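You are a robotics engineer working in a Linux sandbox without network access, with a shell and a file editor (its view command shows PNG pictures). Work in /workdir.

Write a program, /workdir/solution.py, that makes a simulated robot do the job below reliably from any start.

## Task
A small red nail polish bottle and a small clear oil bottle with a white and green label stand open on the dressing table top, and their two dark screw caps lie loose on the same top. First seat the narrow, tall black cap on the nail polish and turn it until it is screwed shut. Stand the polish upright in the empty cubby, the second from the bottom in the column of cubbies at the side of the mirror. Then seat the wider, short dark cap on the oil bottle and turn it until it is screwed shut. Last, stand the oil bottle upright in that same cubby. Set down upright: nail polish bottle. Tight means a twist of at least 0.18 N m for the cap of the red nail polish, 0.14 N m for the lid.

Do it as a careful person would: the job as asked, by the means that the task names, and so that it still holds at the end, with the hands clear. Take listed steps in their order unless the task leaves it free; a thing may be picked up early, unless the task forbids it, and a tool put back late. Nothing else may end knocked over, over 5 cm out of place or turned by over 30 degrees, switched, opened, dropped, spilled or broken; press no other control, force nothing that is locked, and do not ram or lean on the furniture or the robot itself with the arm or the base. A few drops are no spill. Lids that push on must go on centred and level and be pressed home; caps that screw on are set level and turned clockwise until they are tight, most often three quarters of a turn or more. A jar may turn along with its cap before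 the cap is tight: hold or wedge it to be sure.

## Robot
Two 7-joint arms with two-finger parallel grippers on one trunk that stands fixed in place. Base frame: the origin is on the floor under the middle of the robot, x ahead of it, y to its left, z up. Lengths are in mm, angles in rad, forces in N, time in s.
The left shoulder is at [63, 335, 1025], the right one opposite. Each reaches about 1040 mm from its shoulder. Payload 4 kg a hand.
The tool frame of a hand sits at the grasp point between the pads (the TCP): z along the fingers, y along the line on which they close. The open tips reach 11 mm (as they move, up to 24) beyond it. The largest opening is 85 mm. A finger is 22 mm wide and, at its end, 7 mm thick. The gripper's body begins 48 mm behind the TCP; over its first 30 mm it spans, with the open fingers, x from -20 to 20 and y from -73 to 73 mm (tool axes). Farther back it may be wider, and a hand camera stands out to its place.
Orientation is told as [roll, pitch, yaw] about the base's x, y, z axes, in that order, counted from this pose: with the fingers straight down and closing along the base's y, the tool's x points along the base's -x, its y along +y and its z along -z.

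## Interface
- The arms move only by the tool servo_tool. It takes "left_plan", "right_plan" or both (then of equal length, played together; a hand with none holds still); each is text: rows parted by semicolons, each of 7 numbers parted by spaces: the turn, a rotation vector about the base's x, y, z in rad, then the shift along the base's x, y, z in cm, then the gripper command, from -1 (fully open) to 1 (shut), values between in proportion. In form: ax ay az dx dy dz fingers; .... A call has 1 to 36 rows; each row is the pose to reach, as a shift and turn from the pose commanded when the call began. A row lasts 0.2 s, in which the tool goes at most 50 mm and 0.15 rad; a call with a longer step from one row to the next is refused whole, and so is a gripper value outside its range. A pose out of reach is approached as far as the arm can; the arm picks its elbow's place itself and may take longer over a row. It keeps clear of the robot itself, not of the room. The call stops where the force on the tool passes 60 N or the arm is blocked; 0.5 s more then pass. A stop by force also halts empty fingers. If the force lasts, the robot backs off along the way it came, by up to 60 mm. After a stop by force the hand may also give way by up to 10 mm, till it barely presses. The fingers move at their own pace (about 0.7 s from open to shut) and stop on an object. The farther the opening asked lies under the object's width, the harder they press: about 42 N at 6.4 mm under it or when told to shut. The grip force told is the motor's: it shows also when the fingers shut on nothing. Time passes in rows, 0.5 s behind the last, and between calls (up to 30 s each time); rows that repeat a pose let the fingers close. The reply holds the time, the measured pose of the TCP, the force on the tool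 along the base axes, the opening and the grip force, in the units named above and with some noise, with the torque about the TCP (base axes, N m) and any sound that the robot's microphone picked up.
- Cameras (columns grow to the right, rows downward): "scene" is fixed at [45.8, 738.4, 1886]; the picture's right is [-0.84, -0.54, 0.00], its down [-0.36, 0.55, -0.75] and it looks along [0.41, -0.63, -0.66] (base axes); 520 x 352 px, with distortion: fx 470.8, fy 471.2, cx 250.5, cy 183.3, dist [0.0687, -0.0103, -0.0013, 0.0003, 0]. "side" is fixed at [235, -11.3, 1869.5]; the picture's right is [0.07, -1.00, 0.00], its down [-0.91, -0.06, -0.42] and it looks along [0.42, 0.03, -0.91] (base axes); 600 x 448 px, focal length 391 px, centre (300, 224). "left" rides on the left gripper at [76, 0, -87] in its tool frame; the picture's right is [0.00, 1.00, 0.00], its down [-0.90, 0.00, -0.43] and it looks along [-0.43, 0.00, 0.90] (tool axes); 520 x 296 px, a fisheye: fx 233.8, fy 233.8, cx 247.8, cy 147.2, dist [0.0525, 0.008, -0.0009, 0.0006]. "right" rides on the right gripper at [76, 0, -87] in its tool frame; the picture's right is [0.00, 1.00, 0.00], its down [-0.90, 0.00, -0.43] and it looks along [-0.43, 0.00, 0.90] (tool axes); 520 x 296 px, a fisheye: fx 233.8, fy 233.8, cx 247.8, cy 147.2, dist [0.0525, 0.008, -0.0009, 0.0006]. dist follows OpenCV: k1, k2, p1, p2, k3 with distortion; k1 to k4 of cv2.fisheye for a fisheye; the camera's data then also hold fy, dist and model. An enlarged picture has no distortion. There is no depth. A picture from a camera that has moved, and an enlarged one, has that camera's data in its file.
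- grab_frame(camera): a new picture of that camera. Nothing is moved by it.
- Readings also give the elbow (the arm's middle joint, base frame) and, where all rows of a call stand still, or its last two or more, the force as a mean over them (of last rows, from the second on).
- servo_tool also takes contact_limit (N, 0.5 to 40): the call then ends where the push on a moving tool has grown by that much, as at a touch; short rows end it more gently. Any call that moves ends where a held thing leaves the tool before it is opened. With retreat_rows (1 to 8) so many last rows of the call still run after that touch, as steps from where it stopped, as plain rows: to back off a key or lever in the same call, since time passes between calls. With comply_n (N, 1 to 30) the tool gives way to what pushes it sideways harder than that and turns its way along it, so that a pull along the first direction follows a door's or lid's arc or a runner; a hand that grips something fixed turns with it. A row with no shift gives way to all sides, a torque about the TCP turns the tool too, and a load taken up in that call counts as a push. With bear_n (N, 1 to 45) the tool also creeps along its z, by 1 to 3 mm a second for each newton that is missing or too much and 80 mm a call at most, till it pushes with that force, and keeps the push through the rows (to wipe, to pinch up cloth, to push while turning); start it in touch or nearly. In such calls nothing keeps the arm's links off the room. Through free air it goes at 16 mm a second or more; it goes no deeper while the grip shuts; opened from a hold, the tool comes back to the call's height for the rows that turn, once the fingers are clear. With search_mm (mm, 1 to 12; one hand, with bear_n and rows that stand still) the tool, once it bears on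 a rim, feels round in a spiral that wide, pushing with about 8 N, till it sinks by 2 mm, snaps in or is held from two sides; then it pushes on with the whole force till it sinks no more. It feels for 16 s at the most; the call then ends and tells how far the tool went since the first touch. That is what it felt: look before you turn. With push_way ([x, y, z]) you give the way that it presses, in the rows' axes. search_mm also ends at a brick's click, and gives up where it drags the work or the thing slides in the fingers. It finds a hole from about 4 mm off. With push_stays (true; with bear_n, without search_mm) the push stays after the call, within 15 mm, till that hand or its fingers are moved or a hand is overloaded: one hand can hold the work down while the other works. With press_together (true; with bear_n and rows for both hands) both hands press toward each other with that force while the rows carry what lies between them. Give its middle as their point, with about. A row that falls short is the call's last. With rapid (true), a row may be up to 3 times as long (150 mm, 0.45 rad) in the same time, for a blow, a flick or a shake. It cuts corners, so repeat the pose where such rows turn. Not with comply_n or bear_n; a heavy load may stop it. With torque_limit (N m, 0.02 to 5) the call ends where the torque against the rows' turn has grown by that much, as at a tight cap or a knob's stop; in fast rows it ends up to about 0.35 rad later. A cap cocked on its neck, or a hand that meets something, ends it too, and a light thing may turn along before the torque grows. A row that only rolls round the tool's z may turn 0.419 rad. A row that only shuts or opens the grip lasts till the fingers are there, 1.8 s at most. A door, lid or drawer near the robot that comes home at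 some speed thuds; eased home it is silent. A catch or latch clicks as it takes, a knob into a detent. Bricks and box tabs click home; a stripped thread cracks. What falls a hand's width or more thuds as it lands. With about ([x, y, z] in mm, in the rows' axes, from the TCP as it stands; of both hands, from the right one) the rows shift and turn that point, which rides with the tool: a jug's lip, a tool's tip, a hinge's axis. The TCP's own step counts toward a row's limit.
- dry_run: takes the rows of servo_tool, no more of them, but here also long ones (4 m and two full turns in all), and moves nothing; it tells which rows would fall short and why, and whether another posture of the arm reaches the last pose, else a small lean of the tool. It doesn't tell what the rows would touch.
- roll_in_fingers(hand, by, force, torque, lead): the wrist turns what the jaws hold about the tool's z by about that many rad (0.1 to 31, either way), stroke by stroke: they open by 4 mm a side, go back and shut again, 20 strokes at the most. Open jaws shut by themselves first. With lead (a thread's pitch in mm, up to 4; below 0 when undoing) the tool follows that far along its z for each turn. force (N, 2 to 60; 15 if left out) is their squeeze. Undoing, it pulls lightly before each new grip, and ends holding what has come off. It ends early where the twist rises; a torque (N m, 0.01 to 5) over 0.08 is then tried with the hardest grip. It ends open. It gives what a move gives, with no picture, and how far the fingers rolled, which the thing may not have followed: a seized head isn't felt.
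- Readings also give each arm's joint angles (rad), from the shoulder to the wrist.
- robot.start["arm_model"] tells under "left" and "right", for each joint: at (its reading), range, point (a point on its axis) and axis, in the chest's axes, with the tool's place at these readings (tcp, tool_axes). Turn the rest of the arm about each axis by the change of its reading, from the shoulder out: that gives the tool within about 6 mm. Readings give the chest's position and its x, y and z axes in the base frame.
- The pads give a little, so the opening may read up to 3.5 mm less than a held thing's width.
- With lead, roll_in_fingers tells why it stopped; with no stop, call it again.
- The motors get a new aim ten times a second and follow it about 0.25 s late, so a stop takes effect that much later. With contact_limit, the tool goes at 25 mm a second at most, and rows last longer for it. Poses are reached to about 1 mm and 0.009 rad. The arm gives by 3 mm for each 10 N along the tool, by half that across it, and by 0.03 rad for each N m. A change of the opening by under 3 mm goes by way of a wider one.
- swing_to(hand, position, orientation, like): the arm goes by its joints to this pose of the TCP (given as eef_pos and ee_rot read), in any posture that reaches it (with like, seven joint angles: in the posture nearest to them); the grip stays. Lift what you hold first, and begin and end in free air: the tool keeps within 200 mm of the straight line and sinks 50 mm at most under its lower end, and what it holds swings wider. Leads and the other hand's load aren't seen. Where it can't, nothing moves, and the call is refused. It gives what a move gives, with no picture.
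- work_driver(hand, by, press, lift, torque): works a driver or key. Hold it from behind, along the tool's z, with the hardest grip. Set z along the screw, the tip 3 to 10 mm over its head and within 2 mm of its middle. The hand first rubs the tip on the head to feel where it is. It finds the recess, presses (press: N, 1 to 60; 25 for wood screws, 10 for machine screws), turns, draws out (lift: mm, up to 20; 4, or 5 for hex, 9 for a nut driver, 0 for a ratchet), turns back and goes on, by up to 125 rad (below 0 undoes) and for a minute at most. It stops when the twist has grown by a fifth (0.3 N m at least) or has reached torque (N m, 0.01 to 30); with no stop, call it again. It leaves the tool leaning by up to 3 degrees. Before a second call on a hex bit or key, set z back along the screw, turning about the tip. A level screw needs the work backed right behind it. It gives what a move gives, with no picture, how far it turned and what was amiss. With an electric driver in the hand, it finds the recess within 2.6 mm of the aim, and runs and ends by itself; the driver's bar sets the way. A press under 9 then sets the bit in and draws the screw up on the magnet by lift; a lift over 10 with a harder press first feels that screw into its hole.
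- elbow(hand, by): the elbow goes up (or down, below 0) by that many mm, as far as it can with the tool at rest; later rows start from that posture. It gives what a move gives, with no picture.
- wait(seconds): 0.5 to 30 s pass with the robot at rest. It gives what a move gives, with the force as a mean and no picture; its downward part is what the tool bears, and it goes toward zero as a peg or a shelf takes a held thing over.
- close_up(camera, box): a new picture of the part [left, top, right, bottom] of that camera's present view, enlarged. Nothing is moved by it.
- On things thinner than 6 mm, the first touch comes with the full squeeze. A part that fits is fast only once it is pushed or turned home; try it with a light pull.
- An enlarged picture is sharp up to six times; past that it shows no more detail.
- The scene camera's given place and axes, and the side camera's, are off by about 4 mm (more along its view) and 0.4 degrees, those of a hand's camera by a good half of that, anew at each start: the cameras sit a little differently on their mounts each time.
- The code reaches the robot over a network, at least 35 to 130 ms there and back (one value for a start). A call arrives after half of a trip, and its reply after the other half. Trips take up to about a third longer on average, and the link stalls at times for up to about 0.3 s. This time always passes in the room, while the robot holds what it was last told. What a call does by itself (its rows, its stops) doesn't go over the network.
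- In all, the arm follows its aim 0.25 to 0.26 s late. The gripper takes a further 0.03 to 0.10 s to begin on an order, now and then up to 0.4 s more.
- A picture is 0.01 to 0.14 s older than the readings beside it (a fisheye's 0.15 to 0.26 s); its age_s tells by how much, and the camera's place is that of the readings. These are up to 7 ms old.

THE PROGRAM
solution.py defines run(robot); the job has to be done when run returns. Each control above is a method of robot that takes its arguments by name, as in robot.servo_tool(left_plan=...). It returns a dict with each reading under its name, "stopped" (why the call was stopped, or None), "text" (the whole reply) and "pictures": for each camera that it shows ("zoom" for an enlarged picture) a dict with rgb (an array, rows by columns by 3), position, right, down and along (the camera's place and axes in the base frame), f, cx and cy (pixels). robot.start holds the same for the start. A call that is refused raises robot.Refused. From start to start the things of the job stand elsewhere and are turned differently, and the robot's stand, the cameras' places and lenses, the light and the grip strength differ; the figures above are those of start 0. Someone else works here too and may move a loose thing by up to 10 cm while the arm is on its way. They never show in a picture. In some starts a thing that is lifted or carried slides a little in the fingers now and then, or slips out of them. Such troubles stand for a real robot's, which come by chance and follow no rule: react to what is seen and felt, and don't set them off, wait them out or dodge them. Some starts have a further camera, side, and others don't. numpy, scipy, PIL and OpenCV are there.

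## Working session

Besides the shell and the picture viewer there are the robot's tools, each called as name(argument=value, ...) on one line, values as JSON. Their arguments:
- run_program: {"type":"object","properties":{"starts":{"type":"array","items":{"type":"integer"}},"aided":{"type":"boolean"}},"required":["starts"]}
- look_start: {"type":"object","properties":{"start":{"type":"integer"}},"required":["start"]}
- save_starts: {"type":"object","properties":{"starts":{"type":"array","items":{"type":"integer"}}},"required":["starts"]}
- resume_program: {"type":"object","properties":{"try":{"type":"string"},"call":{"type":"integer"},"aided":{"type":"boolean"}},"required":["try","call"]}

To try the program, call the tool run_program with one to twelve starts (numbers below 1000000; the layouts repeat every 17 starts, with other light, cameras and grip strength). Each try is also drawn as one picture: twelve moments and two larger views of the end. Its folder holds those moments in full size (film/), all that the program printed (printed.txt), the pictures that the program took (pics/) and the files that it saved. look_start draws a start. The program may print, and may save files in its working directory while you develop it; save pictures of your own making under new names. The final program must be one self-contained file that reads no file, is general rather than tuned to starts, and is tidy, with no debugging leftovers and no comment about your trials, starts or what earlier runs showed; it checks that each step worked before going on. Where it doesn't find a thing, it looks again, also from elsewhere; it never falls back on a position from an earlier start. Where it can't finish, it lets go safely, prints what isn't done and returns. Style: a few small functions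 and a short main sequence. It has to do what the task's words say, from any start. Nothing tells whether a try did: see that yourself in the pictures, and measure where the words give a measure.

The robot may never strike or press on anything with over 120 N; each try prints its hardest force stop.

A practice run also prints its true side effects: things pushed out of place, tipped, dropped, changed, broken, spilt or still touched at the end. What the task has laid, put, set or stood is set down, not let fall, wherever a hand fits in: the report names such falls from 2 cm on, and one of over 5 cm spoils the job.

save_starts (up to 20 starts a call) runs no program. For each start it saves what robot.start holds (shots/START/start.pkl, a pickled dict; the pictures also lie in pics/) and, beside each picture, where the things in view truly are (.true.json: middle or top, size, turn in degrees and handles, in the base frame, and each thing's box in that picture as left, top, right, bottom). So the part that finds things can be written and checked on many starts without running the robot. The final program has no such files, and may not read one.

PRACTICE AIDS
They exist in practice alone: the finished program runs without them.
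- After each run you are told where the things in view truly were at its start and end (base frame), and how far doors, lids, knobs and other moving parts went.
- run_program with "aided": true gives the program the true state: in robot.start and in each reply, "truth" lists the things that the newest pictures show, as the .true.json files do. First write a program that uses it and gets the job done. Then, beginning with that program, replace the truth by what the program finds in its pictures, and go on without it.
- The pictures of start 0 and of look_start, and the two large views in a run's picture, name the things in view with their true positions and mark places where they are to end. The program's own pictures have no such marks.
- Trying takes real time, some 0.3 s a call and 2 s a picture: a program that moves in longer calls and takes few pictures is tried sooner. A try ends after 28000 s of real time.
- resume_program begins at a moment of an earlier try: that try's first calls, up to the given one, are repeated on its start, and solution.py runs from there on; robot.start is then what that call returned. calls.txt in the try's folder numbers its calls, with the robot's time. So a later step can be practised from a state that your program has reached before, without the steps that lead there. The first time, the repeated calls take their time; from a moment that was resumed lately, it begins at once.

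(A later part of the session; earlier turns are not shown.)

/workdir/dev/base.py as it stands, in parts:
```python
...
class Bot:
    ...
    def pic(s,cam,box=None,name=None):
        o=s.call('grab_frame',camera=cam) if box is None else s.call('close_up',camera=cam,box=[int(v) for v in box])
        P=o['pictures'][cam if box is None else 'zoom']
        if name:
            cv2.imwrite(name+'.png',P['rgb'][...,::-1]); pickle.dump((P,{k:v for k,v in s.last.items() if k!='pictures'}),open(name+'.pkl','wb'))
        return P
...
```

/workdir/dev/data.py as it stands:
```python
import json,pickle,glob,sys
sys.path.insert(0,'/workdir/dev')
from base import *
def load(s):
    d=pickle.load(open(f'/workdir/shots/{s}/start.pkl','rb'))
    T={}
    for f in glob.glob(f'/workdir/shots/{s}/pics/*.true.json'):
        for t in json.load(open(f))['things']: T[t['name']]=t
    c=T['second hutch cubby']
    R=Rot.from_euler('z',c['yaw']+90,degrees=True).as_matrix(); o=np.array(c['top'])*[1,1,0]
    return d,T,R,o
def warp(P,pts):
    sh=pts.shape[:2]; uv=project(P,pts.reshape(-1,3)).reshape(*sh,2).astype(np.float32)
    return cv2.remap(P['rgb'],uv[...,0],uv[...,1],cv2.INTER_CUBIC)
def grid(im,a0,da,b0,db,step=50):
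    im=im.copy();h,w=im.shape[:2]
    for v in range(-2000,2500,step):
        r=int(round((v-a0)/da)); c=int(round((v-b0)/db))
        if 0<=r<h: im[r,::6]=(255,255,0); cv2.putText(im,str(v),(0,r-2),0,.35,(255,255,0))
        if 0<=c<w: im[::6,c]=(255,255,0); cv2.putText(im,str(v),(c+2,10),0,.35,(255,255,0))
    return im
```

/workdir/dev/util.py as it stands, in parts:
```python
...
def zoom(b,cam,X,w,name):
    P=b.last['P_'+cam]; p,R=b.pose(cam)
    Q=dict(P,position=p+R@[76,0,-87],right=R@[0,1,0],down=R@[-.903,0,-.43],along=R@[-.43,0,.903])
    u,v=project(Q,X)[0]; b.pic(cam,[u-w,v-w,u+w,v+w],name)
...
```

resume_program(try="009_start11", call=70, aided=true)

```text
start 11: the program ran to its end; ended at 352 s after 130 calls; force stops 0; side effects: nail polish is still touched; picture: runs/010_start11/film.png
truly, at the start (base frame, mm): nail polish bottle middle [549.0, 163.0, 769.0], turned 152.0 degrees; second hutch cubby top [869.0, -131.0, 1078.0], turned -90.0 degrees; oil dropper bottle middle [551.0, -45.0, 790.0], turned 122.0 degrees
truly, at the end (base frame, mm): nail polish bottle middle [549.0, 164.0, 769.0], turned 136.0 degrees; second hutch cubby top [869.0, -131.0, 1078.0], turned -90.0 degrees; oil dropper bottle middle [551.0, -45.0, 790.0], turned 122.0 degrees; cap of the red nail polish middle [549.0, 164.0, 795.0], turned -16.0 degrees; white lint roller middle [640.0, 285.0, 764.0], turned -92.0 degrees; white roller drum middle [714.0, 283.0, 770.0], turned to -1.6 degrees (shut 0.0, open 360.0); white roller's fitted roll middle [714.0, 283.0, 770.0], turned -92.0 degrees; white roller's outer sheet middle [714.0, 283.0, 770.0], its own corners [[713.0, 332.0, 789.0], [711.0, 234.0, 789.0], [709.0, 234.0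, 789.0], [712.0, 332.0, 789.0]], 36% lying open; wide dressing table drawer middle [663.0, 307.0, 651.0], slid to 0.0 (shut 0.0, open 265.0); hair pin case lid middle [836.0, 176.0, 764.0], turned to -0.0 degrees (shut 0.0, open 115.0); lid middle [580.0, -130.0, 759.0], turned -90.0 degrees; hair pin case middle [837.0, 176.0, 756.0], turned -90.0 degrees; upper dressing table drawer middle [664.0, -85.0, 644.0], slid to 0.0 (shut 0.0, open 265.0); miniature perfume bottle middle [812.0, 44.0, 916.0], turned -90.0 degrees; lip pencil middle [796.0, 346.0, 753.0], turned -87.0 degrees; perfume cap middle [812.0, 44.0, 928.0], turned -90.0 degrees
truly, parts that move: white roller drum turns from 0 (shut) to 360 (open) degrees: -1.6 at the start, -1.6 to -1.6 on the way, -1.6 at the end; wide dressing table drawer slides from 0 (shut) to 265 (open) mm: 0 at the start, 0 to 0 on the way, 0 at the end; hair pin case lid turns from 0 (shut) to 115 (open) degrees: -0 at the start, -0 to -0 on the way, -0 at the end; upper dressing table drawer slides from 0 (shut) to 265 (open) mm: 0 at the start, 0 to 0 on the way, 0 at the end
0.0, 165.0, 770.0], 151.0, 0), ([550.0, 165.0, 796.0], 22.0, 0)]
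4 -3.014 (array([ 0.138, -0.15 ]), array([0.013, 0.02 ]), [-2.01, -0.6, -0.95], array([550.3, 165.1, 767.1]), 17.3)
5 -3.1 (array([ 0.186, -0.182]), array([0.015, 0.012]), [0.99, 0.27, 0.2], array([549.8, 164.7, 766.8]), 17.3)
      [([550.0, 165.0, 770.0], 150.0, 0), ([550.0, 165.0, 795.0], 13.0, 0)]
6 3.112 (array([ 0.216, -0.254]), array([0.021, 0.012]), [-1.52, 1.22, 0.17], array([550.4, 164.6, 766.8]), 17.3)
7 3.03 (array([ 0.18 , -0.198]), array([0.018, 0.004]), [-1.25, 0.79, 0.22], array([550.4, 164.7, 767. ]), 17.3)
      [([550.0, 164.0, 770.0], 146.0, 1), ([550.0, 164.0, 795.0], 4.0, 1)]
8 2.944 (array([ 0.136, -0.122]), array([0.008, 0.019]), [-1.88, 1.08, -0.02], array([550.4, 164.9, 767.3]), 17.5)
9 2.873 (array([ 0.266, -0.28 ]), array([0.014, 0.033]), [-1.53, 1.22, 0.16], array([550.3, 164.9, 767.4]), 17.5)
      [([550.0, 164.0, 770.0], 138.0, 1), ([550.0, 164.0, 795.0], -5.0, 1)]
10 2.794 (array([ 0.288, -0.288]), array([0.021, 0.024]), [-0.82, 0.27, -0.01], array([550.1, 165. , 767.4]), 17.5)
11 2.714 (array([ 0.298, -0.296]), array([0.012, 0.02 ]), [-0.33, 1.43, 0.1], array([550.4, 164.4, 767.4]), 17.5)
      [([549.0, 164.0, 770.0], 137.0, 0), ([550.0, 164.0, 795.0], -14.0, 0)]
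open (array([-0.002, -0.004]), array([0.023, 0.032]), [0.42, -0.72, 0.13], array([549.8, 165.1, 767.3]), 17.1)
shut (array([0.01 , 0.016]), array([0.011, 0.021]), [0.38, -0.59, -0.06], array([549.8, 165.1, 767.3]), 17.1)
      [([549.0, 165.0, 770.0], 138.0, 0), ([549.0, 165.0, 795.0], -12.0, 0)]
roll left 331.8 [549.9, 165.3, 808.8] [0.005, -0.009, -2.799] F [0.0, -0.7, -0.1] T [0.01, -0.02, 0.0] w 27.1 0.1 the twist at the wrist rose to the torque asked for | fingers rolled: 0.105 / strokes: 3 / stopped: the twist at the wrist rose to the torque asked for
      [([549.0, 165.0, 769.0], 137.0, 0), ([549.0, 165.0, 795.0], -15.0, 0)]
roll left 344.2 [549.9, 164.8, 809.0] [0.003, -0.009, -2.908] F [-0.3, -0.3, 1.0] T [0.01, -0.05, -0.02] w 26.6 0.0 the twist at the wrist rose to the torque asked for | fingers rolled: 0.035 / strokes: 2 / stopped: the twist at the wrist rose to the torque asked for
      [([549.0, 164.0, 769.0], 137.0, 0), ([549.0, 164.0, 795.0], -15.0, 0)]
roll left 352.2 [549.4, 164.6, 808.5] [0.009, -0.003, 2.376] F [-0.4, -0.9, 0.1] T [0.0, -0.02, 0.02] w 26.6 0.1 None | fingers rolled: 0.995 / strokes: 1
      [([549.0, 164.0, 769.0], 136.0, 0), ([549.0, 164.0, 795.0], -16.0, 0)]
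```

```bash
cd /workdir; cut -c1-240 $(ls -d runs/* | tail -1)/printed.txt | sed 's/array//g' | head -22
```

```text
turn 179.5 [549.1, 164.6, 813.1] 1.66 F [1.6, 2.1, 3.3] T 0.0 0.0 w 17.6 26.3 
      [([549.0, 165.0, 769.0], 151.0, 0), ([549.0, 164.0, 797.0], 156.0, 0)]
open (([-0.008,  0.008]), ([0.025, 0.015]), [0.66, -0.9, 0.14], ([549.8, 165.5, 766.6]), 17.7)
shut (([0.002, 0.008]), ([0.015, 0.013]), [0.6, -1.05, 0.12], ([549.8, 165.5, 766.6]), 17.7)
turn 199.7 [549.4, 165.0, 809.8] 1.657 F [-0.9, -0.7, 2.8] T -0.01 -0.02 w 17.7 26.3 
      [([550.0, 165.0, 769.0], 151.0, 0), ([549.0, 165.0, 796.0], 40.0, 0)]
open (([ 0.012, -0.02 ]), ([0.013, 0.026]), [-1.33, 0.55, -0.01], ([550.3, 165.1, 766.6]), 17.3)
shut (([-0.01 , -0.018]), ([0.014, 0.01 ]), [-1.3, 0.94, 0.19], ([550.3, 165.1, 766.6]), 17.3)
0 -2.702 (([0.006, 0.   ]), ([0.005, 0.015]), [-0.45, 0.4, 0.14], ([550.1, 165.2, 766.6]), 17.3)
1 -2.782 (([ 0.022, -0.032]), ([0.026, 0.015]), [-1.23, 0.67, 0.29], ([550.3, 165.2, 766.6]), 17.3)
      [([550.0, 165.0, 770.0], 151.0, 0), ([550.0, 165.0, 796.0], 31.0, 0)]
2 -2.855 (([ 0.022, -0.05 ]), ([0.013, 0.022]), [-1.95, 2.07, -0.04], ([550.7, 164.7, 767.1]), 17.3)
3 -2.936 (([ 0.068, -0.082]), ([0.012, 0.018]), [-1.87, 1.27, 0.08], ([550.5, 164.9, 766.7]), 17.3)
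      [([550.0, 165.0, 770.0], 151.0, 0), ([550.0, 165.0, 796.0], 22.0, 0)]
4 -3.014 (([ 0.138, -0.15 ]), ([0.013, 0.02 ]), [-2.01, -0.6, -0.95], ([550.3, 165.1, 767.1]), 17.3)
5 -3.1 (([ 0.186, -0.182]), ([0.015, 0.012]), [0.99, 0.27, 0.2], ([549.8, 164.7, 766.8]), 17.3)
      [([550.0, 165.0, 770.0], 150.0, 0), ([550.0, 165.0, 795.0], 13.0, 0)]
6 3.112 (([ 0.216, -0.254]), ([0.021, 0.012]), [-1.52, 1.22, 0.17], ([550.4, 164.6, 766.8]), 17.3)
7 3.03 (([ 0.18 , -0.198]), ([0.018, 0.004]), [-1.25, 0.79, 0.22], ([550.4, 164.7, 767. ]), 17.3)
      [([550.0, 164.0, 770.0], 146.0, 1), ([550.0, 164.0, 795.0], 4.0, 1)]
8 2.944 (([ 0.136, -0.122]), ([0.008, 0.019]), [-1.88, 1.08, -0.02], ([550.4, 164.9, 767.3]), 17.5)
9 2.873 (([ 0.266, -0.28 ]), ([0.014, 0.033]), [-1.53, 1.22, 0.16], ([550.3, 164.9, 767.4]), 17.5)
```

```bash
mkdir -p /workdir/src; cd /workdir; cat > src/a_head.py <<'EOF'
"""Screw the caps on the nail polish and the oil bottle and stand both in the empty cubby.

Lengths are in mm. All work is done in the dresser's frame: origin on the floor under the
middle of the cubby, x toward the wall, y toward the mirror, z up.
"""
import itertools
import warnings
from dataclasses import dataclass

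import cv2
import numpy as np
from scipy.optimize import minimize
from scipy.spatial.distance import cdist
from scipy.spatial.transform import Rotation as Rot

warnings.filterwarnings("ignore", "Gimbal lock")

UP = np.array([0.0, 0.0, 1.0])
FINGERS_DOWN = np.diag([-1.0, 1.0, -1.0])

# The dresser's measures.
TOP, SHELF, CEILING = 750.0, 1078.0, 1284.0
FRONT, HUTCH, WALL = -369.0, -69.0, 71.0
RIGHT, LEFT, HALF_CUBBY = -118.0, 682.0, 102.0
TOP_EDGES = [((FRONT, RIGHT, TOP), (FRONT, LEFT, TOP)),
             ((FRONT, RIGHT, TOP), (HUTCH, RIGHT, TOP)),
             ((FRONT, LEFT, TOP), (HUTCH, LEFT, TOP))]
CUBBY_EDGES = ([((HUTCH, y, 910), (HUTCH, y, 1400)) for y in (RIGHT, -HALF_CUBBY, HALF_CUBBY, -RIGHT)]
               + [((HUTCH, -HALF_CUBBY, z), (HUTCH, HALF_CUBBY, z))
                  for z in (SHELF - 16, SHELF, CEILING, CEILING + 16)])
EOF
cat > src/b_vision.py <<'EOF'


# ---------------------------------------------------------------- pictures

def unit(v):
    return v / np.linalg.norm(v, axis=-1, keepdims=True)


def turn_z(degrees):
    return Rot.from_euler("z", degrees, degrees=True).as_matrix()


def project(pic, points):
    """Pixels of points; those behind the camera land far outside the picture."""
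    c = (points - pic["position"]) @ np.column_stack([pic["right"], pic["down"], pic["along"]])
    off, depth = np.hypot(c[..., 0], c[..., 1]) + 1e-9, np.maximum(c[..., 2], 1e-3)
    if pic.get("model") == "fisheye":
        radius, k = np.arctan2(off, depth), pic["dist"][:4]
    else:
        radius, k = off / depth, pic.get("dist", [0.0])[:2]
    radius = radius * np.polyval([*k[::-1], 1], np.minimum(radius, 1.6) ** 2)
    return c[..., :2] * (radius / off)[..., None] * pic["f"] + [pic["cx"], pic["cy"]]


def sample(image, pixels):
    """The image at a grid of pixels, and which of them lie inside it."""
    u, v = np.clip(np.moveaxis(pixels, -1, 0), -9, 9999).astype(np.float32)
    inside = (u > 1) & (v > 1) & (u < image.shape[1] - 2) & (v < image.shape[0] - 2)
    return cv2.remap(image, u, v, cv2.INTER_LINEAR, borderMode=cv2.BORDER_REPLICATE), inside


def log_colour(rgb):
    return np.log(rgb.astype(np.float32) + 6)


def edge_field(image, blur, faint):
    """Per pixel (cos, sin) of twice the edge's angle, scaled toward 1 for edges over 'faint'."""
    image = np.atleast_3d(cv2.GaussianBlur(image, (0, 0), blur))
    gy, gx = np.gradient(image, axis=(0, 1))
    field = np.dstack([(gx * gx - gy * gy).mean(2), 2 * (gx * gy).mean(2)])
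    return field / (np.linalg.norm(field, axis=2, keepdims=True) + faint ** 2)


def is_wood(colour):
    red, blue = colour[..., 0] - colour[..., 1], colour[..., 2] - colour[..., 1]
    return (abs(red + 0.04) < 0.2) & (blue < -0.04) & (blue > -0.6)


# ---------------------------------------------------------------- finding the dresser

def rough_dresser_poses(pics, cell=5.0):
    """Poses (x, y, degrees) at which the top's outline and colour fit the pictures, best first."""
    y, x = np.mgrid[-1300:1300:cell, -300:1700:cell]
    plane = np.dstack([x, y, np.full_like(x, TOP)])
    features = np.zeros(x.shape + (3,), np.float32)
    for pic in pics:
        colour, inside = sample(log_colour(pic["rgb"]), project(pic, plane))
        features += np.dstack([edge_field(colour, 1.2, 0.03), is_wood(colour) - 0.5]) * inside[..., None]
    middle, half = np.array([(FRONT + HUTCH) / 2, (RIGHT + LEFT) / 2, 0]), 92
    y, x = np.mgrid[-half:half + 1, -half:half + 1] * cell
    found = []
    for degrees in range(-100, 101, 2):
        local = np.dstack([x, y, 0 * x]) @ turn_z(degrees) + middle
        top = (local[..., 0] > FRONT) & (local[..., 1] > RIGHT) & (local[..., 1] < LEFT)
        template = np.dstack([edge_field(top.astype(np.float32), 1.2, 0.15), top * 0.08])
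        template *= (local[..., :1] < HUTCH)
        scores = cv2.matchTemplate(features, template.astype(np.float32), cv2.TM_CCORR)
        _, score, _, (col, row) = cv2.minMaxLoc(scores)
        origin = plane[row + half, col + half] - turn_z(degrees) @ middle
        found.append((score, (origin[0], origin[1], degrees)))
    return [pose for _, pose in sorted(found, reverse=True)]


def edge_agreement(pics, fields, edges, pose):
    """How well edges of the dresser at this pose lie on edges of the pictures, from 0 to 1."""
    ends = np.array(edges) @ turn_z(pose[2]).T + [pose[0], pose[1], 0]
    points = np.concatenate([np.linspace(a, b, int(np.linalg.norm(b - a) / 6)) for a, b in ends])
    ways = np.concatenate([[unit(b - a)] * int(np.linalg.norm(b - a) / 6) for a, b in ends])
    total = count = 0
    for pic, field in zip(pics, fields):
        pixels = project(pic, points)
        dx, dy = unit(project(pic, points + ways) - pixels + 1e-9).T
        seen, inside = sample(field, pixels[None])
        total += ((seen[0, :, 0] * (dy * dy - dx * dx) - seen[0, :, 1] * 2 * dx * dy) * inside).sum()
        count += inside.sum()
    return total / (count + 100)


def fit_dresser(pics, pose, blurs=(2.0, 1.0)):
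    """The pose near a rough one at which the dresser's edges fit best, and how well."""
    for blur in blurs:
        fields = [edge_field(log_colour(pic["rgb"]), blur, 0.08 / blur) for pic in pics]
        simplex = pose + np.vstack([np.zeros(3), np.diag([2, 2, 0.3]) * blur])
        best = minimize(lambda p: -edge_agreement(pics, fields, TOP_EDGES + CUBBY_EDGES, p), pose,
                        method="Nelder-Mead", options=dict(initial_simplex=simplex, xatol=0.05))
        pose = best.x
    return -best.fun, pose
EOF
cat > dev/t_dresser.py <<'EOF'
import sys,time; sys.path.insert(0,'/workdir/dev')
from data import load
exec(open('/workdir/src/a_head.py').read()+open('/workdir/src/b_vision.py').read())
for s in map(int,sys.argv[1:]):
    d,T,R,o=load(s); t=time.time()
    pics=[d['pictures'][c] for c in ('left','right','scene')]
    tr=np.array([o[0],o[1],T['second hutch cubby']['yaw']+90])
    ps=rough_dresser_poses(pics); t1=time.time()-t
    sc,p=fit_dresser(pics,np.array(ps[0],float))
    other=next(q for q in ps if abs(q[2]-tr[2])>10 or np.hypot(*(np.array(q)-tr)[:2])>80)
    print(s,'rough',(ps[0]-tr).round(1),'fit',(p-tr).round(1),round(sc,2),'| other rank',ps.index(other),round(fit_dresser(pics,np.array(other,float))[0],2),'t %.1f %.1f'%(t1,time.time()-t))
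EOF
python3 dev/t_dresser.py $(seq 0 16)
```

```text
0 rough [-5. -1.  0.] fit [-0.2  0.1  0.1] 0.47 | other rank 7 0.14 t 1.5 2.1
1 rough [-3.4  2.   1. ] fit [-8.3  0.4  0.2] 0.39 | other rank 4 0.15 t 1.4 1.9
2 rough [-4.7 -1.4 -1. ] fit [ 2.1 -2.9  0.1] 0.45 | other rank 2 0.22 t 1.4 2.0
3 rough [-3.4  2.   1. ] fit [-1.3 -1.5  0.5] 0.44 | other rank 2 0.25 t 1.4 1.9
4 rough [7.6 2.  1. ] fit [ 1.3 -1.2  0.2] 0.44 | other rank 2 0.2 t 1.4 2.2
5 rough [-5. -1.  0.] fit [-2.3  0.3  0.2] 0.43 | other rank 5 0.18 t 1.3 2.5
6 rough [-2.4 -4.   1. ] fit [-5.2 -2.5  0.2] 0.42 | other rank 4 0.19 t 1.4 2.0
7 rough [2.6 2.  1. ] fit [1.2 1.4 0.6] 0.42 | other rank 4 0.21 t 1.3 2.2
8 rough [-0.4  1.   1. ] fit [0.3 1.5 0.6] 0.43 | other rank 9 0.26 t 1.2 1.6
9 rough [-10.  -1.   0.] fit [-4.9  2.8  0.3] 0.43 | other rank 4 0.16 t 1.2 1.5
10 rough [-10.7  -2.4  -1. ] fit [-2.7 -0.6  0.2] 0.41 | other rank 3 0.16 t 1.4 1.9
11 rough [-10.  -1.   0.] fit [2.  3.4 1. ] 0.45 | other rank 6 0.13 t 1.4 1.9
12 rough [ 3.6 -4.   1. ] fit [-4.4 -3.8  0.1] 0.44 | other rank 6 0.33 t 1.4 1.8
13 rough [-2.4 -3.   1. ] fit [-4.8 -1.6  0.3] 0.38 | other rank 4 0.18 t 1.5 2.3
14 rough [2.6 2.  1. ] fit [-3.8  1.4 -0.2] 0.41 | other rank 4 0.15 t 1.4 2.1
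15 rough [-3.4  2.   1. ] fit [-2.   1.3  0.6] 0.42 | other rank 4 0.19 t 1.4 2.0
16 rough [-4.7 -1.4 -1. ] fit [6.1 0.9 0.8] 0.41 | other rank 2 0.18 t 1.5 2.1
```

save_starts(starts=[17,18,19,20,21,22,23,24,25,26,27,28,29,30,31,32,33,42,59,76])

```text
shots/17: start.pkl, pics/000_scene.true.json, pics/000_right.true.json, pics/000_left.true.json, pics/000_side.true.json
shots/18: start.pkl, pics/000_scene.true.json, pics/000_right.true.json, pics/000_left.true.json, pics/000_side.true.json
shots/19: start.pkl, pics/000_scene.true.json, pics/000_right.true.json, pics/000_left.true.json, pics/000_side.true.json
shots/20: start.pkl, pics/000_scene.true.json, pics/000_right.true.json, pics/000_left.true.json, pics/000_side.true.json
shots/21: start.pkl, pics/000_scene.true.json, pics/000_right.true.json, pics/000_left.true.json, pics/000_side.true.json
shots/22: start.pkl, pics/000_scene.true.json, pics/000_right.true.json, pics/000_left.true.json, pics/000_side.true.json
shots/23: start.pkl, pics/000_scene.true.json, pics/000_right.true.json, pics/000_left.true.json, pics/000_side.true.json
shots/24: start.pkl, pics/000_scene.true.json, pics/000_right.true.json, pics/000_left.true.json, pics/000_side.true.json
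shots/25: start.pkl, pics/000_scene.true.json, pics/000_right.true.json, pics/000_left.true.json, pics/000_side.true.json
shots/26: start.pkl, pics/000_scene.true.json, pics/000_right.true.json, pics/000_left.true.json, pics/000_side.true.json
shots/27: start.pkl, pics/000_scene.true.json, pics/000_right.true.json, pics/000_left.true.json, pics/000_side.true.json
shots/28: start.pkl, pics/000_scene.true.json, pics/000_right.true.json, pics/000_left.true.json, pics/000_side.true.json
shots/29: start.pkl, pics/000_scene.true.json, pics/000_right.true.json, pics/000_left.true.json, pics/000_side.true.json
shots/30: start.pkl, pics/000_scene.true.json, pics/000_right.true.json, pics/000_left.true.json, pics/000_side.true.json
shots/31: start.pkl, pics/000_scene.true.json, pics/000_right.true.json, pics/000_left.true.json, pics/000_side.true.json
shots/32: start.pkl, pics/000_scene.true.json, pics/000_right.true.json, pics/000_left.true.json, pics/000_side.true.json
shots/33: start.pkl, pics/000_scene.true.json, pics/000_right.true.json, pics/000_left.true.json, pics/000_side.true.json
shots/42: start.pkl, pics/000_scene.true.json, pics/000_right.true.json, pics/000_left.true.json, pics/000_side.true.json
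shots/59: start.pkl, pics/000_scene.true.json, pics/000_right.true.json, pics/000_left.true.json, pics/000_side.true.json
shots/76: start.pkl, pics/000_scene.true.json, pics/000_right.true.json, pics/000_left.true.json, pics/000_side.true.json
```

```bash
cd /workdir; cat > /tmp/c.py <<'EOF'
import sys,time; sys.path.insert(0,'/workdir/dev')
from data import load
exec(open('/workdir/src/a_head.py').read()+open('/workdir/src/b_vision.py').read())
D=[]
for s in list(range(34))+[42,59,76]:
    d,T,R,o=load(s); tr=np.array([o[0],o[1],T['second hutch cubby']['yaw']+90])
    D.append((tr,{c:(p,edge_field(log_colour(p['rgb']),.8,.1)) for c,p in d['pictures'].items()}))
def prof(e,ax,cams,offs):
    out=[]
    for o in offs:
        E=np.array([e],float); E[:,:,ax]+=o
        out.append(np.mean([edge_agreement([P[c][0] for c in cams],[P[c][1] for c in cams],E,tr) for tr,P in D]))
    return np.array(out)
offs=np.arange(-12,13,2); print(' '*22,offs)
np.set_printoptions(linewidth=200)
for i,e in enumerate(TOP_EDGES+CUBBY_EDGES):
    ax=[0,1,1,1,1,1,1,2,2,2,2][i]
    for cams in (['left','right'],['scene'],['side']):
        print(i,e[0][ax],cams[0].ljust(6),(prof(e,ax,cams,offs)*100).round().astype(int))
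EOF
python3 /tmp/c.py
```

```text
                       [-12 -10  -8  -6  -4  -2   0   2   4   6   8  10  12]
0 -369.0 left   [19 25 31 37 40 39 34 26 18 10  6  4  3]
0 -369.0 scene  [ 9 10 13 16 18 17 15 13 10  7  5  3  2]
0 -369.0 side   [ 5  6 10 17 25 31 30 25 18 10  5  3  2]
1 -118.0 left   [ 5 11 18 25 27 24 17  8  2 -1 -2 -2 -2]
1 -118.0 scene  [ 3  4  6  7  9  9 10  9  8  6  4  2  1]
1 -118.0 side   [ 2  3  4  6  8 12 14 13  9  5  2  0 -1]
2 682.0 left   [10 14 17 19 20 20 19 17 15 12 10  8  7]
2 682.0 scene  [1 2 2 2 2 2 1 1 0 0 0 0 0]
2 682.0 side   [ 0  2  4  8 11 12 12 11  9  6  3  1  0]
3 -118.0 left   [2 2 3 5 8 9 8 6 4 3 4 6 8]
3 -118.0 scene  [ 8 10 12 14 15 17 18 20 20 20 19 18 16]
3 -118.0 side   [ 3  4  5  7  8  9 11 11  9  7  5  5  6]
4 -102.0 left   [ 4  3  4  6  8 10  8  6  3  2  1  0  0]
4 -102.0 scene  [20 20 19 18 16 15 14 13 12 10  8  6  4]
4 -102.0 side   [ 9  7  5  5  6  7  9 10  8  5  3  2  2]
5 102.0 left   [ 5  6  8 11 13 16 16 13  9  6  5  7 10]
5 102.0 scene  [ 2  2  3  6  8 10 12 14 14 13 12 11 11]
5 102.0 side   [ 5  6  7  8  9 12 14 16 15 11  7  6  6]
6 118.0 left   [ 9  6  5  7 10 13 14 13  9  5  3  1  1]
6 118.0 scene  [14 13 12 11 11 12 13 15 15 14 12 10  9]
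6 118.0 side   [15 11  7  6  6 10 13 17 14 11  8  6  5]
7 1062.0 left   [ 0  0  1  3  6  9 10  9  6  3  1  1  1]
7 1062.0 scene  [ 2  3  4  6  7  9 10 11 10  9  8  6  5]
7 1062.0 side   [-1 -1  0  0  1  3  4  6  7  7  7  7  6]
8 1078.0 left   [6 3 1 1 1 1 1 1 1 0 0 0 0]
8 1078.0 scene  [10  9  8  6  5  4  3  2  2  1  1  0  0]
8 1078.0 side   [7 7 7 7 6 5 5 4 4 3 3 2 2]
9 1284.0 left   [0 0 0 0 0 0 0 0 0 0 0 0 0]
9 1284.0 scene  [ 3  4  5  6  8 10 12 12 11  9  7  5  3]
9 1284.0 side   [0 0 0 1 3 5 7 9 9 8 6 5 4]
10 1300.0 left   [0 0 0 0 0 0 0 0 0 0 0 0 0]
10 1300.0 scene  [11  9  7  5  3  2  2  1  1  1  1  1  1]
10 1300.0 side   [9 8 6 5 4 3 3 2 2 2 2 2 1]
```

```bash
cd /workdir; cat >> src/a_head.py <<'EOF'
FURNITURE = np.array([  # boxes, low and high corner
    [(FRONT, RIGHT, 0), (WALL, LEFT, TOP)],
    [(HUTCH, RIGHT, 890), (WALL, LEFT, SHELF)],
    [(HUTCH, RIGHT, CEILING), (WALL, LEFT, 2500)],
    [(HUTCH, HALF_CUBBY, 890), (WALL, LEFT, 2500)],
    [(HUTCH, RIGHT, 0), (WALL, -HALF_CUBBY, 2500)],
    [(HUTCH, LEFT - 16, 0), (WALL, LEFT, 2500)],
    [(WALL - 16, -3000, 0), (3000, 3000, 2500)]]) + [(-14, -14, 0), (14, 14, 0)]
CLUTTER_HEIGHT = 45.0

# The robot's measures.
UPPER_ARM, FOREARM, HAND = 420.8, 314.4, 309.5
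JOINT_LOW = np.array([-1.6, -2.19, -3.05, 0.15, -3.05, -2.04, -3.05])
JOINT_HIGH = np.array([1.6, 2.19, 3.05, 2.53, 3.05, 2.04, 3.05])
PARKED = np.array([-0.2, -0.3, 0.0, 1.95, 0.0, 1.45, 0.0])
PAD_DEPTH = 10.0  # from the fingertips to the axis of what they hold


class Failed(Exception):
    """A step did not work."""


@dataclass(eq=False)
class Thing:
    """A round thing: its outline as (height, radius), and where its foot is, once seen."""
    name: str
    profile: list
    colour: str
    grip_height: float = 0.0
    foot: np.ndarray = None

    @property
    def height(self):
        return self.profile[-1][0]

    @property
    def width(self):
        return 2 * max(radius for _, radius in self.profile)

    def rings(self):
        """Points round the outline, ring by ring, from the foot."""
        angles = np.linspace(0, 2 * np.pi, 32, endpoint=False)
        return np.array([np.column_stack([r * np.cos(angles), r * np.sin(angles), 0 * angles + h])
                         for h, r in self.profile])


def make_things():
    return [Thing("nail polish", [(0, 12.5), (1.5, 13.4), (22, 13.4), (26.5, 11.2), (30, 5), (39, 5)], "red"),
            Thing("tall cap", [(0, 8.8), (26.5, 6.9), (28, 5.6)], "dark", 20),
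            Thing("oil bottle", [(0, 14.5), (2, 16), (43, 16), (58, 9.2), (60, 10.6), (62, 9), (79, 9)], "glass", 28),
            Thing("short cap", [(0, 11.8), (16, 11.6), (18, 10)], "dark")]
EOF
cat > src/c_robot.py <<'EOF'


# ---------------------------------------------------------------- the robot

class Rig:
    """The robot and what it knows of the table, in the dresser's frame."""

    def __init__(self, robot, things):
        self.robot, self.reading, self.things = robot, dict(robot.start), things
        self.axes, self.origin = np.eye(3), np.zeros(3)
        self.arms = [Arm(self, "left"), Arm(self, "right")]
        self.clutter = np.empty((0, 2))

    def call(self, control, **arguments):
        try:
            self.reading.update(getattr(self.robot, control)(**arguments))
        except self.robot.Refused as why:
            raise Failed(f"{control} was refused: {why}") from why
        return self.reading

    def from_base(self, point):
        return (np.asarray(point) - self.origin) @ self.axes

    def placed(self, pic):
        """A picture with its camera's place and axes in the dresser's frame."""
        return dict(pic, position=self.from_base(pic["position"]),
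                    **{axis: pic[axis] @ self.axes for axis in ("right", "down", "along")})

    def other(self, arm):
        return self.arms[arm is self.arms[0]]


class Arm:
    def __init__(self, rig, name):
        self.rig, self.name = rig, name
        side = 1 if name == "right" else -1
        self.signs = np.array([side, 1, -side, 1, -side, 1, -side])
        self.shoulder = np.add(rig.reading["chest position"], rig.reading["arm_model"][name]["point"][1])
        self.opening = 85.0
        self.load = None

    def read(self, what):
        return np.array(self.rig.reading[f"{self.name}_{what}"])

    @property
    def point(self):
        return self.rig.from_base(self.read("eef_pos"))

    @property
    def axes(self):
        return self.rig.axes.T @ Rot.from_euler("xyz", self.read("ee_rot")).as_matrix() @ FINGERS_DOWN

    def links(self, postures):
        """Shoulder, elbow, wrist, tool point and tool axes for rows of joint angles."""
        angles = np.atleast_2d(postures) * self.signs
        upper = Rot.from_matrix(self.rig.axes.T) * Rot.from_euler("ZYZ", angles[:, :3])
        fore = upper * Rot.from_euler("YZ", angles[:, 3:5])
        hand = fore * Rot.from_euler("YZ", angles[:, 5:] + [0, np.pi])
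        shoulder = self.rig.from_base(self.shoulder) + 0 * angles[:, :3]
        elbow = shoulder + upper.apply(UP * UPPER_ARM)
        wrist = elbow + fore.apply(UP * FOREARM)
        return shoulder, elbow, wrist, wrist + hand.apply(UP * HAND), hand.as_matrix()

    def postures(self, points, axes, bend):
        """Joint angles, elbow up and wrist bent up (-1) or down (1), or None if out of reach."""
        axes = self.rig.axes @ axes
        wrist = points @ self.rig.axes.T + self.rig.origin - HAND * axes[:, :, 2] - self.shoulder
        cosine = ((wrist ** 2).sum(1) - UPPER_ARM ** 2 - FOREARM ** 2) / (2 * UPPER_ARM * FOREARM)
        if abs(cosine).max() > 1:
            return None
        elbow, swivel = np.arccos(cosine), np.arctan2(wrist[:, 1], wrist[:, 0])
        lean = (np.arctan2(np.hypot(wrist[:, 0], wrist[:, 1]), wrist[:, 2])
                - np.arctan2(FOREARM * np.sin(elbow), UPPER_ARM + FOREARM * cosine))
        fore = Rot.from_euler("ZY", np.column_stack([swivel, lean + elbow]))
        hand = (fore.inv() * Rot.from_matrix(axes * [-1, -1, 1])).as_euler("ZYZ")
        if bend < 0:
            hand = hand * [1, -1, 1] - np.copysign(np.pi, hand) * [1, 0, 1]
        return np.column_stack([swivel, lean, 0 * lean, elbow, hand]) * self.signs

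    def play(self, rows, **options):
        """Run rows of (turn, shift) from the present pose; True if the call was stopped."""
        to_base = self.rig.axes
        plan = ";".join(" ".join(f"{v:.4f}" for v in (*to_base @ turn, *to_base @ shift / 10,
                                                      1 - self.opening / 42.5)) for turn, shift in rows)
        return bool(self.rig.call("servo_tool", **{f"{self.name}_plan": plan}, **options)["stopped"])

    def slide(self, shift, turn=np.zeros(3), step=25.0, **options):
        """Shift and turn the tool evenly; True if the call was stopped."""
        count = int(min(35, 1 + max(np.linalg.norm(shift) / step, np.linalg.norm(turn) / 0.12)))
        return self.play([(turn * t, shift * t) for t in np.arange(1, count + 1) / count], **options)

    def move(self, point, axes=None, **options):
        """Go straight to a pose."""
        turn = Rot.from_matrix((self.axes if axes is None else axes) @ self.axes.T).as_rotvec()
        if self.slide(point - self.point, turn, **options):
            raise Failed(f"the {self.name} hand was stopped: {self.rig.reading['stopped']}")
        if np.linalg.norm(self.point - point) > 5:
            raise Failed(f"the {self.name} hand did not get there")

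    def fingers(self, opening):
        self.opening = opening
        self.play([(np.zeros(3), np.zeros(3))] * 2)

    def swing(self, posture):
        *_, point, axes = self.links(posture)
        angles = Rot.from_matrix(self.rig.axes @ axes[0] @ FINGERS_DOWN).as_euler("xyz")
        reply = self.rig.call("swing_to", hand=self.name, orientation=angles.tolist(), like=posture.tolist(),
                              position=(self.rig.axes @ point[0] + self.rig.origin).tolist())
        if reply["stopped"]:
            raise Failed(f"the {self.name} arm was stopped: {reply['stopped']}")
EOF
cat > src/d_plan.py <<'EOF'


# ---------------------------------------------------------------- room to move

def finger_reach(opening):
    """How far the fingertips stand beyond the tool point."""
    return np.sqrt(57 ** 2 - (opening / 2 - 5) ** 2) - 33.5


@functools.cache
def hand_points(opening, spacing):
    """Points on the fingers, the cameras and their housings, in the tool's frame."""
    tip, inner = finger_reach(opening), opening / 2
    finger = [[(-11, inner, tip - 40), (11, inner + 13, tip)],
              [(-14, inner, tip - 55), (14, inner + 33, tip - 39)],
              [(-18, 0, -92), (18, 65 + opening / 8, tip - 68)]]
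    boxes = np.array(finger + [np.multiply(box, [1, -1, 1]) for box in finger]
                     + [[(-54, -18, -124), (-31, 18, -86)], [(63, -14, -118), (89, 14, -86)],
                        [(89, -14, -118), (100, 14, -98)], [(37, -48, -170), (82, 48, -142)]])
    return np.concatenate([list(itertools.product(*(np.linspace(a, b, 2 + int(abs(b - a) / spacing))
                                                    for a, b in zip(*box)))) for box in boxes])


def body_balls(arm, postures, hand):
    """Middles (posture, ball, 3) and radii of balls along the arm, then of the hand's points."""
    shoulder, elbow, wrist, point, axes = arm.links(postures)
    balls = np.concatenate([np.linspace(shoulder, elbow, 9), np.linspace(elbow, wrist, 7),
                            np.linspace(wrist, point - 135 * axes[:, :, 2], 7)])
    radii = np.repeat([60, 55, 42, 0], [9, 7, 7, len(hand)])
    return np.concatenate([balls.swapaxes(0, 1), point[:, None] + hand @ axes.swapaxes(1, 2)], 1), radii


def gap_to_thing(points, thing):
    """Distance of each point from a standing thing."""
    heights, radii = np.transpose(thing.profile)
    dx, dy, dz = (points - thing.foot).T
    return np.maximum(np.hypot(dx, dy) - np.interp(dz, heights, radii),
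                      abs(dz - thing.height / 2) - thing.height / 2)


def slack(arm, postures, opening, other, ignore=None, load=None, spare=0.0):
    """1 where the arm has ample room all along the postures, down to 0 where it has none."""
    if postures is None:
        return 0.0
    rig, hand = arm.rig, hand_points(round(opening), 25 if spare else 12)
    balls, radii = body_balls(arm, postures, hand if load is None else np.vstack([hand, load]))
    points, radii = balls.reshape(-1, 3), np.tile(radii, len(balls)) + spare
    for low, high in FURNITURE:
        if (np.maximum(low - points, points - high).max(1) - radii).min() < 1.5:
            return 0.0
    gaps = [12.0] + [(gap_to_thing(points, thing) - radii).min()
                     for thing in rig.things if thing is not ignore and thing.foot is not None]
    low = points[:, 2] - radii < TOP + CLUTTER_HEIGHT
    if low.any() and len(rig.clutter):
        gaps.append((KDTree(rig.clutter).query(points[low, :2])[0] - radii[low]).min())
    others, other_radii = body_balls(rig.other(arm), other, hand_points(40, 25))
    post = rig.from_base(np.linspace([0, 0, 700], [0, 0, 1800], 30))
    for balls, sizes in ((others[0], other_radii), (post, 40)):
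        gaps.append(((cdist(points, balls) - sizes).min(1) - radii).min())
    return float(np.clip((min(gaps) - 2) / 10, 0, 1))


def along(arm, poses, bend):
    """Postures along straight moves through the poses, or None if the joints can't follow."""
    points, axes = [], []
    for (p, a), (q, b) in zip(poses, poses[1:] or poses):
        turn = Rot.from_matrix(b @ a.T).as_rotvec()
        steps = np.linspace(0, 1, 2 + int(max(np.linalg.norm(q - p) / 16, np.linalg.norm(turn) / 0.2)))[:, None]
        points.append(p + (q - p) * steps)
        axes.append(Rot.from_rotvec(turn * steps).as_matrix() @ a)
    postures = arm.postures(np.concatenate(points), np.concatenate(axes), bend)
    if (postures is None or (postures < JOINT_LOW + 0.1).any() or (postures > JOINT_HIGH - 0.1).any()
            or abs(postures[:, 5]).min() < 0.25 or abs(np.diff(postures, axis=0)).max() > 0.5):
        return None
    return postures


def best(options):
    """Of (slack, option) pairs, the first with ample room, else the one with the most."""
    winner = (0.0, None)
    for option in options:
        if option[0] > winner[0]:
            winner = option
        if winner[0] >= 1:
            break
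    return winner


def routes(arm, goal):
    """Free ways by the joints to a posture: the straight one first, then ever wider detours."""
    start, other = arm.read("joint angles"), arm.rig.other(arm).read("joint angles")

    def free(a, b):
        postures = np.linspace(a, b, 3 + int(abs(b - a).max() / 0.07))[1:]
        return (arm.links(postures)[3][:, 2].min() > TOP + 70
                and slack(arm, postures, arm.opening, other, spare=15) > 0)

    if free(start, goal):
        yield [start, goal]
    random = np.random.default_rng(0)
    for spread in np.linspace(0.1, 0.8, 300):
        detour = (random.normal(size=(2, 7)) * [1, 0.7, 0, 1, 1, 1, 0.5] - [0, 1, 0, 0, 0, 0, 0]) * spread
        first, second = np.clip([start, goal] + detour, JOINT_LOW + 0.1, JOINT_HIGH - 0.1)
        if free(start, first) and free(second, goal) and free(first, second):
            yield [start, first, second, goal]


def travel(arm, goal):
    """Swing the empty hand to a posture, in hops short enough to keep to the checked way."""
    for attempt in range(4):
        if abs(arm.read("joint angles") - goal).max() < 0.05:
            return
        route = next(itertools.islice(routes(arm, goal), attempt, None), [])
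        with contextlib.suppress(Failed):
            for a, b in zip(route, route[1:]):
                for posture in np.linspace(a, b, 2 + int(abs(b - a)[:6].max() / 0.9))[1:]:
                    arm.swing(posture)
            if route:
                return
    raise Failed(f"the {arm.name} arm found no free way")


# ---------------------------------------------------------------- choosing grips

def hand_axes(heading, dip):
    """Tool axes for fingers that point along a heading, 'dip' degrees down, the camera on top."""
    return turn_z(heading) @ Rot.from_euler("y", dip + 90, degrees=True).as_matrix() @ turn_z(180)


@dataclass
class Grip:
    """A way to take a thing that stands at 'foot'."""
    arm: Arm
    thing: Thing
    foot: np.ndarray
    heading: float
    dip: float
    bend: int

    @property
    def opening(self):
        return self.thing.width + 16

    @property
    def axes(self):
        return hand_axes(self.heading, self.dip)

    @property
    def point(self):
        dip = np.radians(self.dip)
        height = max(self.thing.grip_height, 4 + PAD_DEPTH * np.sin(dip) + 11 * np.cos(dip))
        return self.foot + UP * height - self.axes[:, 2] * (finger_reach(self.thing.width) - PAD_DEPTH)

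    @property
    def way_in(self):
        """Tool points: in free air, just short of the thing, and round it."""
        short = self.point - self.axes[:, 2] * (self.thing.width / 2 + 42)
        back = -45 * turn_z(self.heading)[:, 0] * (self.dip < 80)
        return [short + back + UP * 70, short, self.point]

    @property
    def postures(self):
        return along(self.arm, [(point, self.axes) for point in self.way_in], self.bend)

    def slack(self, other=PARKED):
        postures = self.postures
        if postures is None or not slack(self.arm, postures[:1], self.opening, other, spare=16):
            return 0.0
        return slack(self.arm, postures, self.opening, other, ignore=self.thing)


def grips(arms, thing, foot, dips, other=PARKED):
    """The possible grips as (slack, grip), those that suit the joints best first."""
    found = [Grip(arm, thing, foot, heading, dip, bend) for arm in arms for dip in dips for bend in (-1, 1)
             for heading in (range(-180, 180, 15) if dip > 80 else range(-75, 121, 15))]
    reachable = [(np.square(postures[-1] - [0, 0.7, 0, 1.4, 0, 1.0 * grip.bend, 0]) @ [0, 0, 0, 2, 0.3, 1, 0.2], grip)
                 for grip in found if (postures := grip.postures) is not None]
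    for _, grip in sorted(reachable, key=lambda pair: pair[0]):
        if room := grip.slack(other):
            yield room, grip


def carry_way(grip, point, axes, other=PARKED):
    """(slack, poses) of the lowest good way to bring the gripped thing to just over a tool pose."""
    thing, start = grip.thing, grip.point
    load = (thing.rings()[:, ::4].reshape(-1, 3) + grip.foot - start) @ grip.axes
    options = []
    for lift in (15, 50, 105, 160):
        if point[2] > SHELF:
            before = point + UP * 25 - 140 * unit(axes[:, 2] * [1, 1, 0])
            way = [(start + UP * lift, grip.axes), (before, axes), (point + UP * 25, axes)]
        else:
            height = max(start[2], point[2]) + lift
            way = [(np.append(start[:2], height), grip.axes), (np.append(point[:2], height), axes),
                   (point + UP * 15, axes)]
        postures = along(grip.arm, [(start + UP * 5, grip.axes)] + way, grip.bend)
        options.append((slack(grip.arm, postures, thing.width, other, thing, load), way))
    return best(options)


def plan_carry(rig, thing, places):
    """A grip, a way and a last grip that bring a thing to one of the places."""
    def options():
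        takes = list(grips(rig.arms, thing, thing.foot, (25, 40, 60)))
        for place in places:
            puts = list(grips(rig.arms, thing, place, (25, 40, 60)))
            pairs = [(min(a, b), take, put) for a, take in takes for b, put in puts
                     if (take.arm, take.dip, take.bend) == (put.arm, put.dip, put.bend)]
            pairs.sort(key=lambda pair: (-pair[0], abs(pair[1].heading - pair[2].heading) > 45))
            for room, take, put in pairs[:12]:
                way_room, way = carry_way(take, put.point, put.axes)
                yield min(room, way_room), (take, way, put)

    room, plan = best(options())
    if not room:
        raise Failed(f"no way to carry the {thing.name}")
    return plan


def free_places(rig, thing, places):
    """Those of the places where the thing would stand well clear of all else, the nearest first."""
    taken = np.vstack([[t.foot[:2] for t in rig.things if t is not thing and t.foot is not None], rig.clutter])
    return sorted((np.array(place, float) for place in places if cdist([place[:2]], taken).min() > 55),
                  key=lambda place: np.linalg.norm(place - thing.foot))


def turning_grips(hold, cap):
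    """(slack, grip) for the other hand on the cap as it sits on the held bottle, a whole stroke long."""
    arm, bottle = hold.arm.rig.other(hold.arm), hold.thing
    for offset in (0, 30, -30, 60, -60, 90, -90):
        grip = Grip(arm, cap, hold.foot + UP * (bottle.height - bottle.neck), hold.heading + offset, 90, 1)
        stroke = [(grip.way_in[0], grip.axes), (grip.point, grip.axes)] + [
            (grip.point, turn_z(degrees) @ grip.axes) for degrees in (STROKE / 2, -STROKE / 2 - 20)]
        room = slack(arm, along(arm, stroke, 1), cap.width + 10, hold.postures[-1], ignore=bottle)
        if room and slack(arm, grip.postures[:1], grip.opening, hold.postures[-1], spare=16):
            yield room, grip


def plan_workplace(rig, bottle, cap):
    """Grips for holding the bottle, level and so at the table's edge, and for turning the cap."""
    edge = ([(FRONT + 50, y, TOP) for y in np.arange(RIGHT + 50, LEFT - 50, 35)]
            + [(x, RIGHT + 50, TOP) for x in np.arange(FRONT + 85, HUTCH - 120, 35)])
    here = [bottle.foot] if min(bottle.foot[0] - FRONT, bottle.foot[1] - RIGHT) > 22 else []

    def options(places, cap_stays):
        for place in places:
            for room, hold in grips(rig.arms, bottle, place, [10]):
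                turn_room, turn = best(turning_grips(hold, cap))
                if turn_room and cap_stays:
                    room = min(room, best(grips([turn.arm], cap, cap.foot, [90], hold.postures[-1]))[0])
                yield min(room, turn_room), (hold, turn)

    for least in (0.6, 0.0):
        for cap_stays, places in itertools.product((True, False), (here, free_places(rig, bottle, edge))):
            room, plan = best(options(places, cap_stays))
            if room > least:
                return plan
    raise Failed(f"no place where both hands reach the {bottle.name}")
EOF
python3 - <<'EOF'
import re
p='/workdir/src/a_head.py'; s=open(p).read()
s=s.replace("import itertools\n","import contextlib\nimport functools\nimport itertools\n").replace("from scipy.spatial.distance","from scipy.spatial import KDTree\nfrom scipy.spatial.distance")
s=s.replace("    grip_height: float = 0.0\n","    grip_height: float = 0.0\n    neck: float = 0.0  # how much of it goes into the shut cap\n")
s=s.replace('(39, 5)], "red")','(39, 5)], "red", neck=8)').replace('"glass", 28)','"glass", 28, neck=14)')
s=s.replace("PAD_DEPTH = 10.0  # from the fingertips to the axis of what they hold\n","PAD_DEPTH = 10.0  # from the fingertips to the axis of what they hold\nSTROKE = 90.0  # degrees that a cap is turned between two grips\n")
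open(p,'w').write(s)
EOF
cat > dev/t_plan.py <<'EOF'
import sys,time; sys.path.insert(0,'/workdir/dev')
from data import load
exec(''.join(open('/workdir/src/'+f).read() for f in ['a_head.py','b_vision.py','c_robot.py','d_plan.py']))
class Fake:
    Refused=RuntimeError
def clutter():
    B=[(-310,-195,410,435),(-200,-125,358,490),(-175,-125,535,662),(-82,0,200,670),(-68,0,-88,-10)]
    return np.array([(x,y) for a,b,c,d in B for x in np.arange(a,b+1,8) for y in np.arange(c,d+1,8)],float)
def gs(g): return f'{g.arm.name} {g.foot.round()[:2]} h{g.heading} d{g.dip} b{g.bend}'
for s in map(int,sys.argv[1:]):
    d,T,R,o=load(s); f=Fake(); f.start=d
    things=make_things(); rig=Rig(f,things); rig.axes,rig.origin=R,o; rig.clutter=clutter()
    for t,n in ((things[0],'nail polish bottle'),(things[2],'oil dropper bottle')): t.foot=rig.from_base(T[n]['centre'])*[1,1,0]+UP*TOP
    things[1].foot=np.array([-299,241,TOP]); things[3].foot=np.array([-289,1,TOP])
    print('start',s,rig.from_base([0,0,0]).round(),things[0].foot.round(),things[2].foot.round())
    for bottle,cap in (things[:2],things[2:]):
      t0=time.time()
      try:
        hold,turn=plan_workplace(rig,bottle,cap); print('   hold',gs(hold),'%.2f'%hold.slack(),'turn',turn.arm.name,turn.heading-hold.heading,'t%.1f'%(time.time()-t0),end='')
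        if hold.foot is not bottle.foot:
            a,w,b=plan_carry(rig,bottle,[hold.foot]); print(' | carry',gs(a),b.heading,'lift',round(w[0][0][2]-a.point[2]),'%.2f'%a.slack(),end=''); bottle.foot=hold.foot
        r,g=best(grips([turn.arm],cap,cap.foot,[90],hold.postures[-1])); print(' | cap %.2f'%r,end='')
        rig.things=[t for t in rig.things if t is not cap]
        a,w,b=plan_carry(rig,bottle,[np.array([-20,y,SHELF]) for y in ((40,-40) if bottle is things[0] else (-bottle0,))]); print(' | shelve',gs(a),gs(b),'%.2f'%b.slack(),'t%.1f'%(time.time()-t0)); bottle.foot=b.foot; bottle0=b.foot[1]
      except Failed as e: print('  FAILED',e)
EOF
timeout 550 python3 dev/t_plan.py $(seq 0 16)
```

```text
(no output)
```

```bash
cd /workdir; ls src dev; timeout 100 python3 -u -m cProfile -s tottime dev/t_plan.py 11 2>&1 | head -30
```

```text
dev:
base.py
data.py
e1.py
e2.py
e3.py
e4.py
e5.py
e6.py
e7.py
e8.py
e9.py
mont.py
t_dresser.py
t_plan.py
util.py

src:
a_head.py
b_vision.py
c_robot.py
d_plan.py
start 11 [-869.  131.    0.] [-320.  294.  750.] [-318.   86.  750.]
   hold right [-320.  294.] h-30 d10 b-1 1.00 turn left -90 t42.7 | cap 1.00 | shelve right [-320.  294.] h15 d25 b-1 right [-20.  40.] h30 d25 b-1 1.00 t46.0
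   hold left [-318.   86.] h15 d10 b-1 1.00 turn right 0 t0.3 | cap 1.00  FAILED no way to carry the oil bottle
         7238687 function calls (7222294 primitive calls) in 49.998 seconds

   Ordered by: internal time

   ncalls  tottime  percall  cumtime  percall filename:lineno(function)
     5747   18.186    0.003   18.186    0.003 {built-in method scipy.spatial._distance_pybind.cdist_euclidean}
   261333   10.700    0.000   10.700    0.000 {method 'reduce' of 'numpy.ufunc' objects}
     3795    8.619    0.002   42.011    0.011 <string>:334(slack)
   119297    1.014    0.000    1.381    0.000 <string>:95(turn_z)
     8365    0.936    0.000    4.255    0.001 <string>:356(along)
     8365    0.846    0.000    1.547    0.000 <string>:247(postures)
     9530    0.811    0.000    1.137    0.000 <string>:326(gap_to_thing)
     6065    0.742    0.000    1.307    0.000 <string>:236(links)
    30990    0.645    0.000    1.257    0.000 numeric.py:2373(isclose)
    54410    0.606    0.000    2.030    0.000 <string>:418(hand_axes)
     1794    0.552    0.000    0.607    0.000 _kdtree.py:363(query)
    39127    0.463    0.000    0.748    0.000 function_base.py:26(linspace)
     6065    0.412    0.000    2.225    0.000 <string>:317(body_balls)
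     1794    0.390    0.000    0.553    0.000 _kdtree.py:353(__init__)
    88/85    0.240    0.003    0.255    0.003 {built-in method _imp.create_dynamic}
    19898    0.216    0.000    1.224    0.000 <string>:441(point)
   412539    0.213    0.000    0.657    0.000 __init__.py:164(match)
      968    0.190    0.000    0.190    0.000 {method 'read' of '_io.BufferedReader' objects}
   123960    0.184    0.000    0.517    0.000 fromnumeric.py:89(_wrapreduction_any_all)
    30990    0.175    0.000    0.322    0.000 _linalg.py:2380(det)
   413513    0.174    0.000    0.312    0.000 __init__.py:330(_compile)
   413043    0.173    0.000    0.173    0.000 {method 'match' of 're.Pattern' objects}
```

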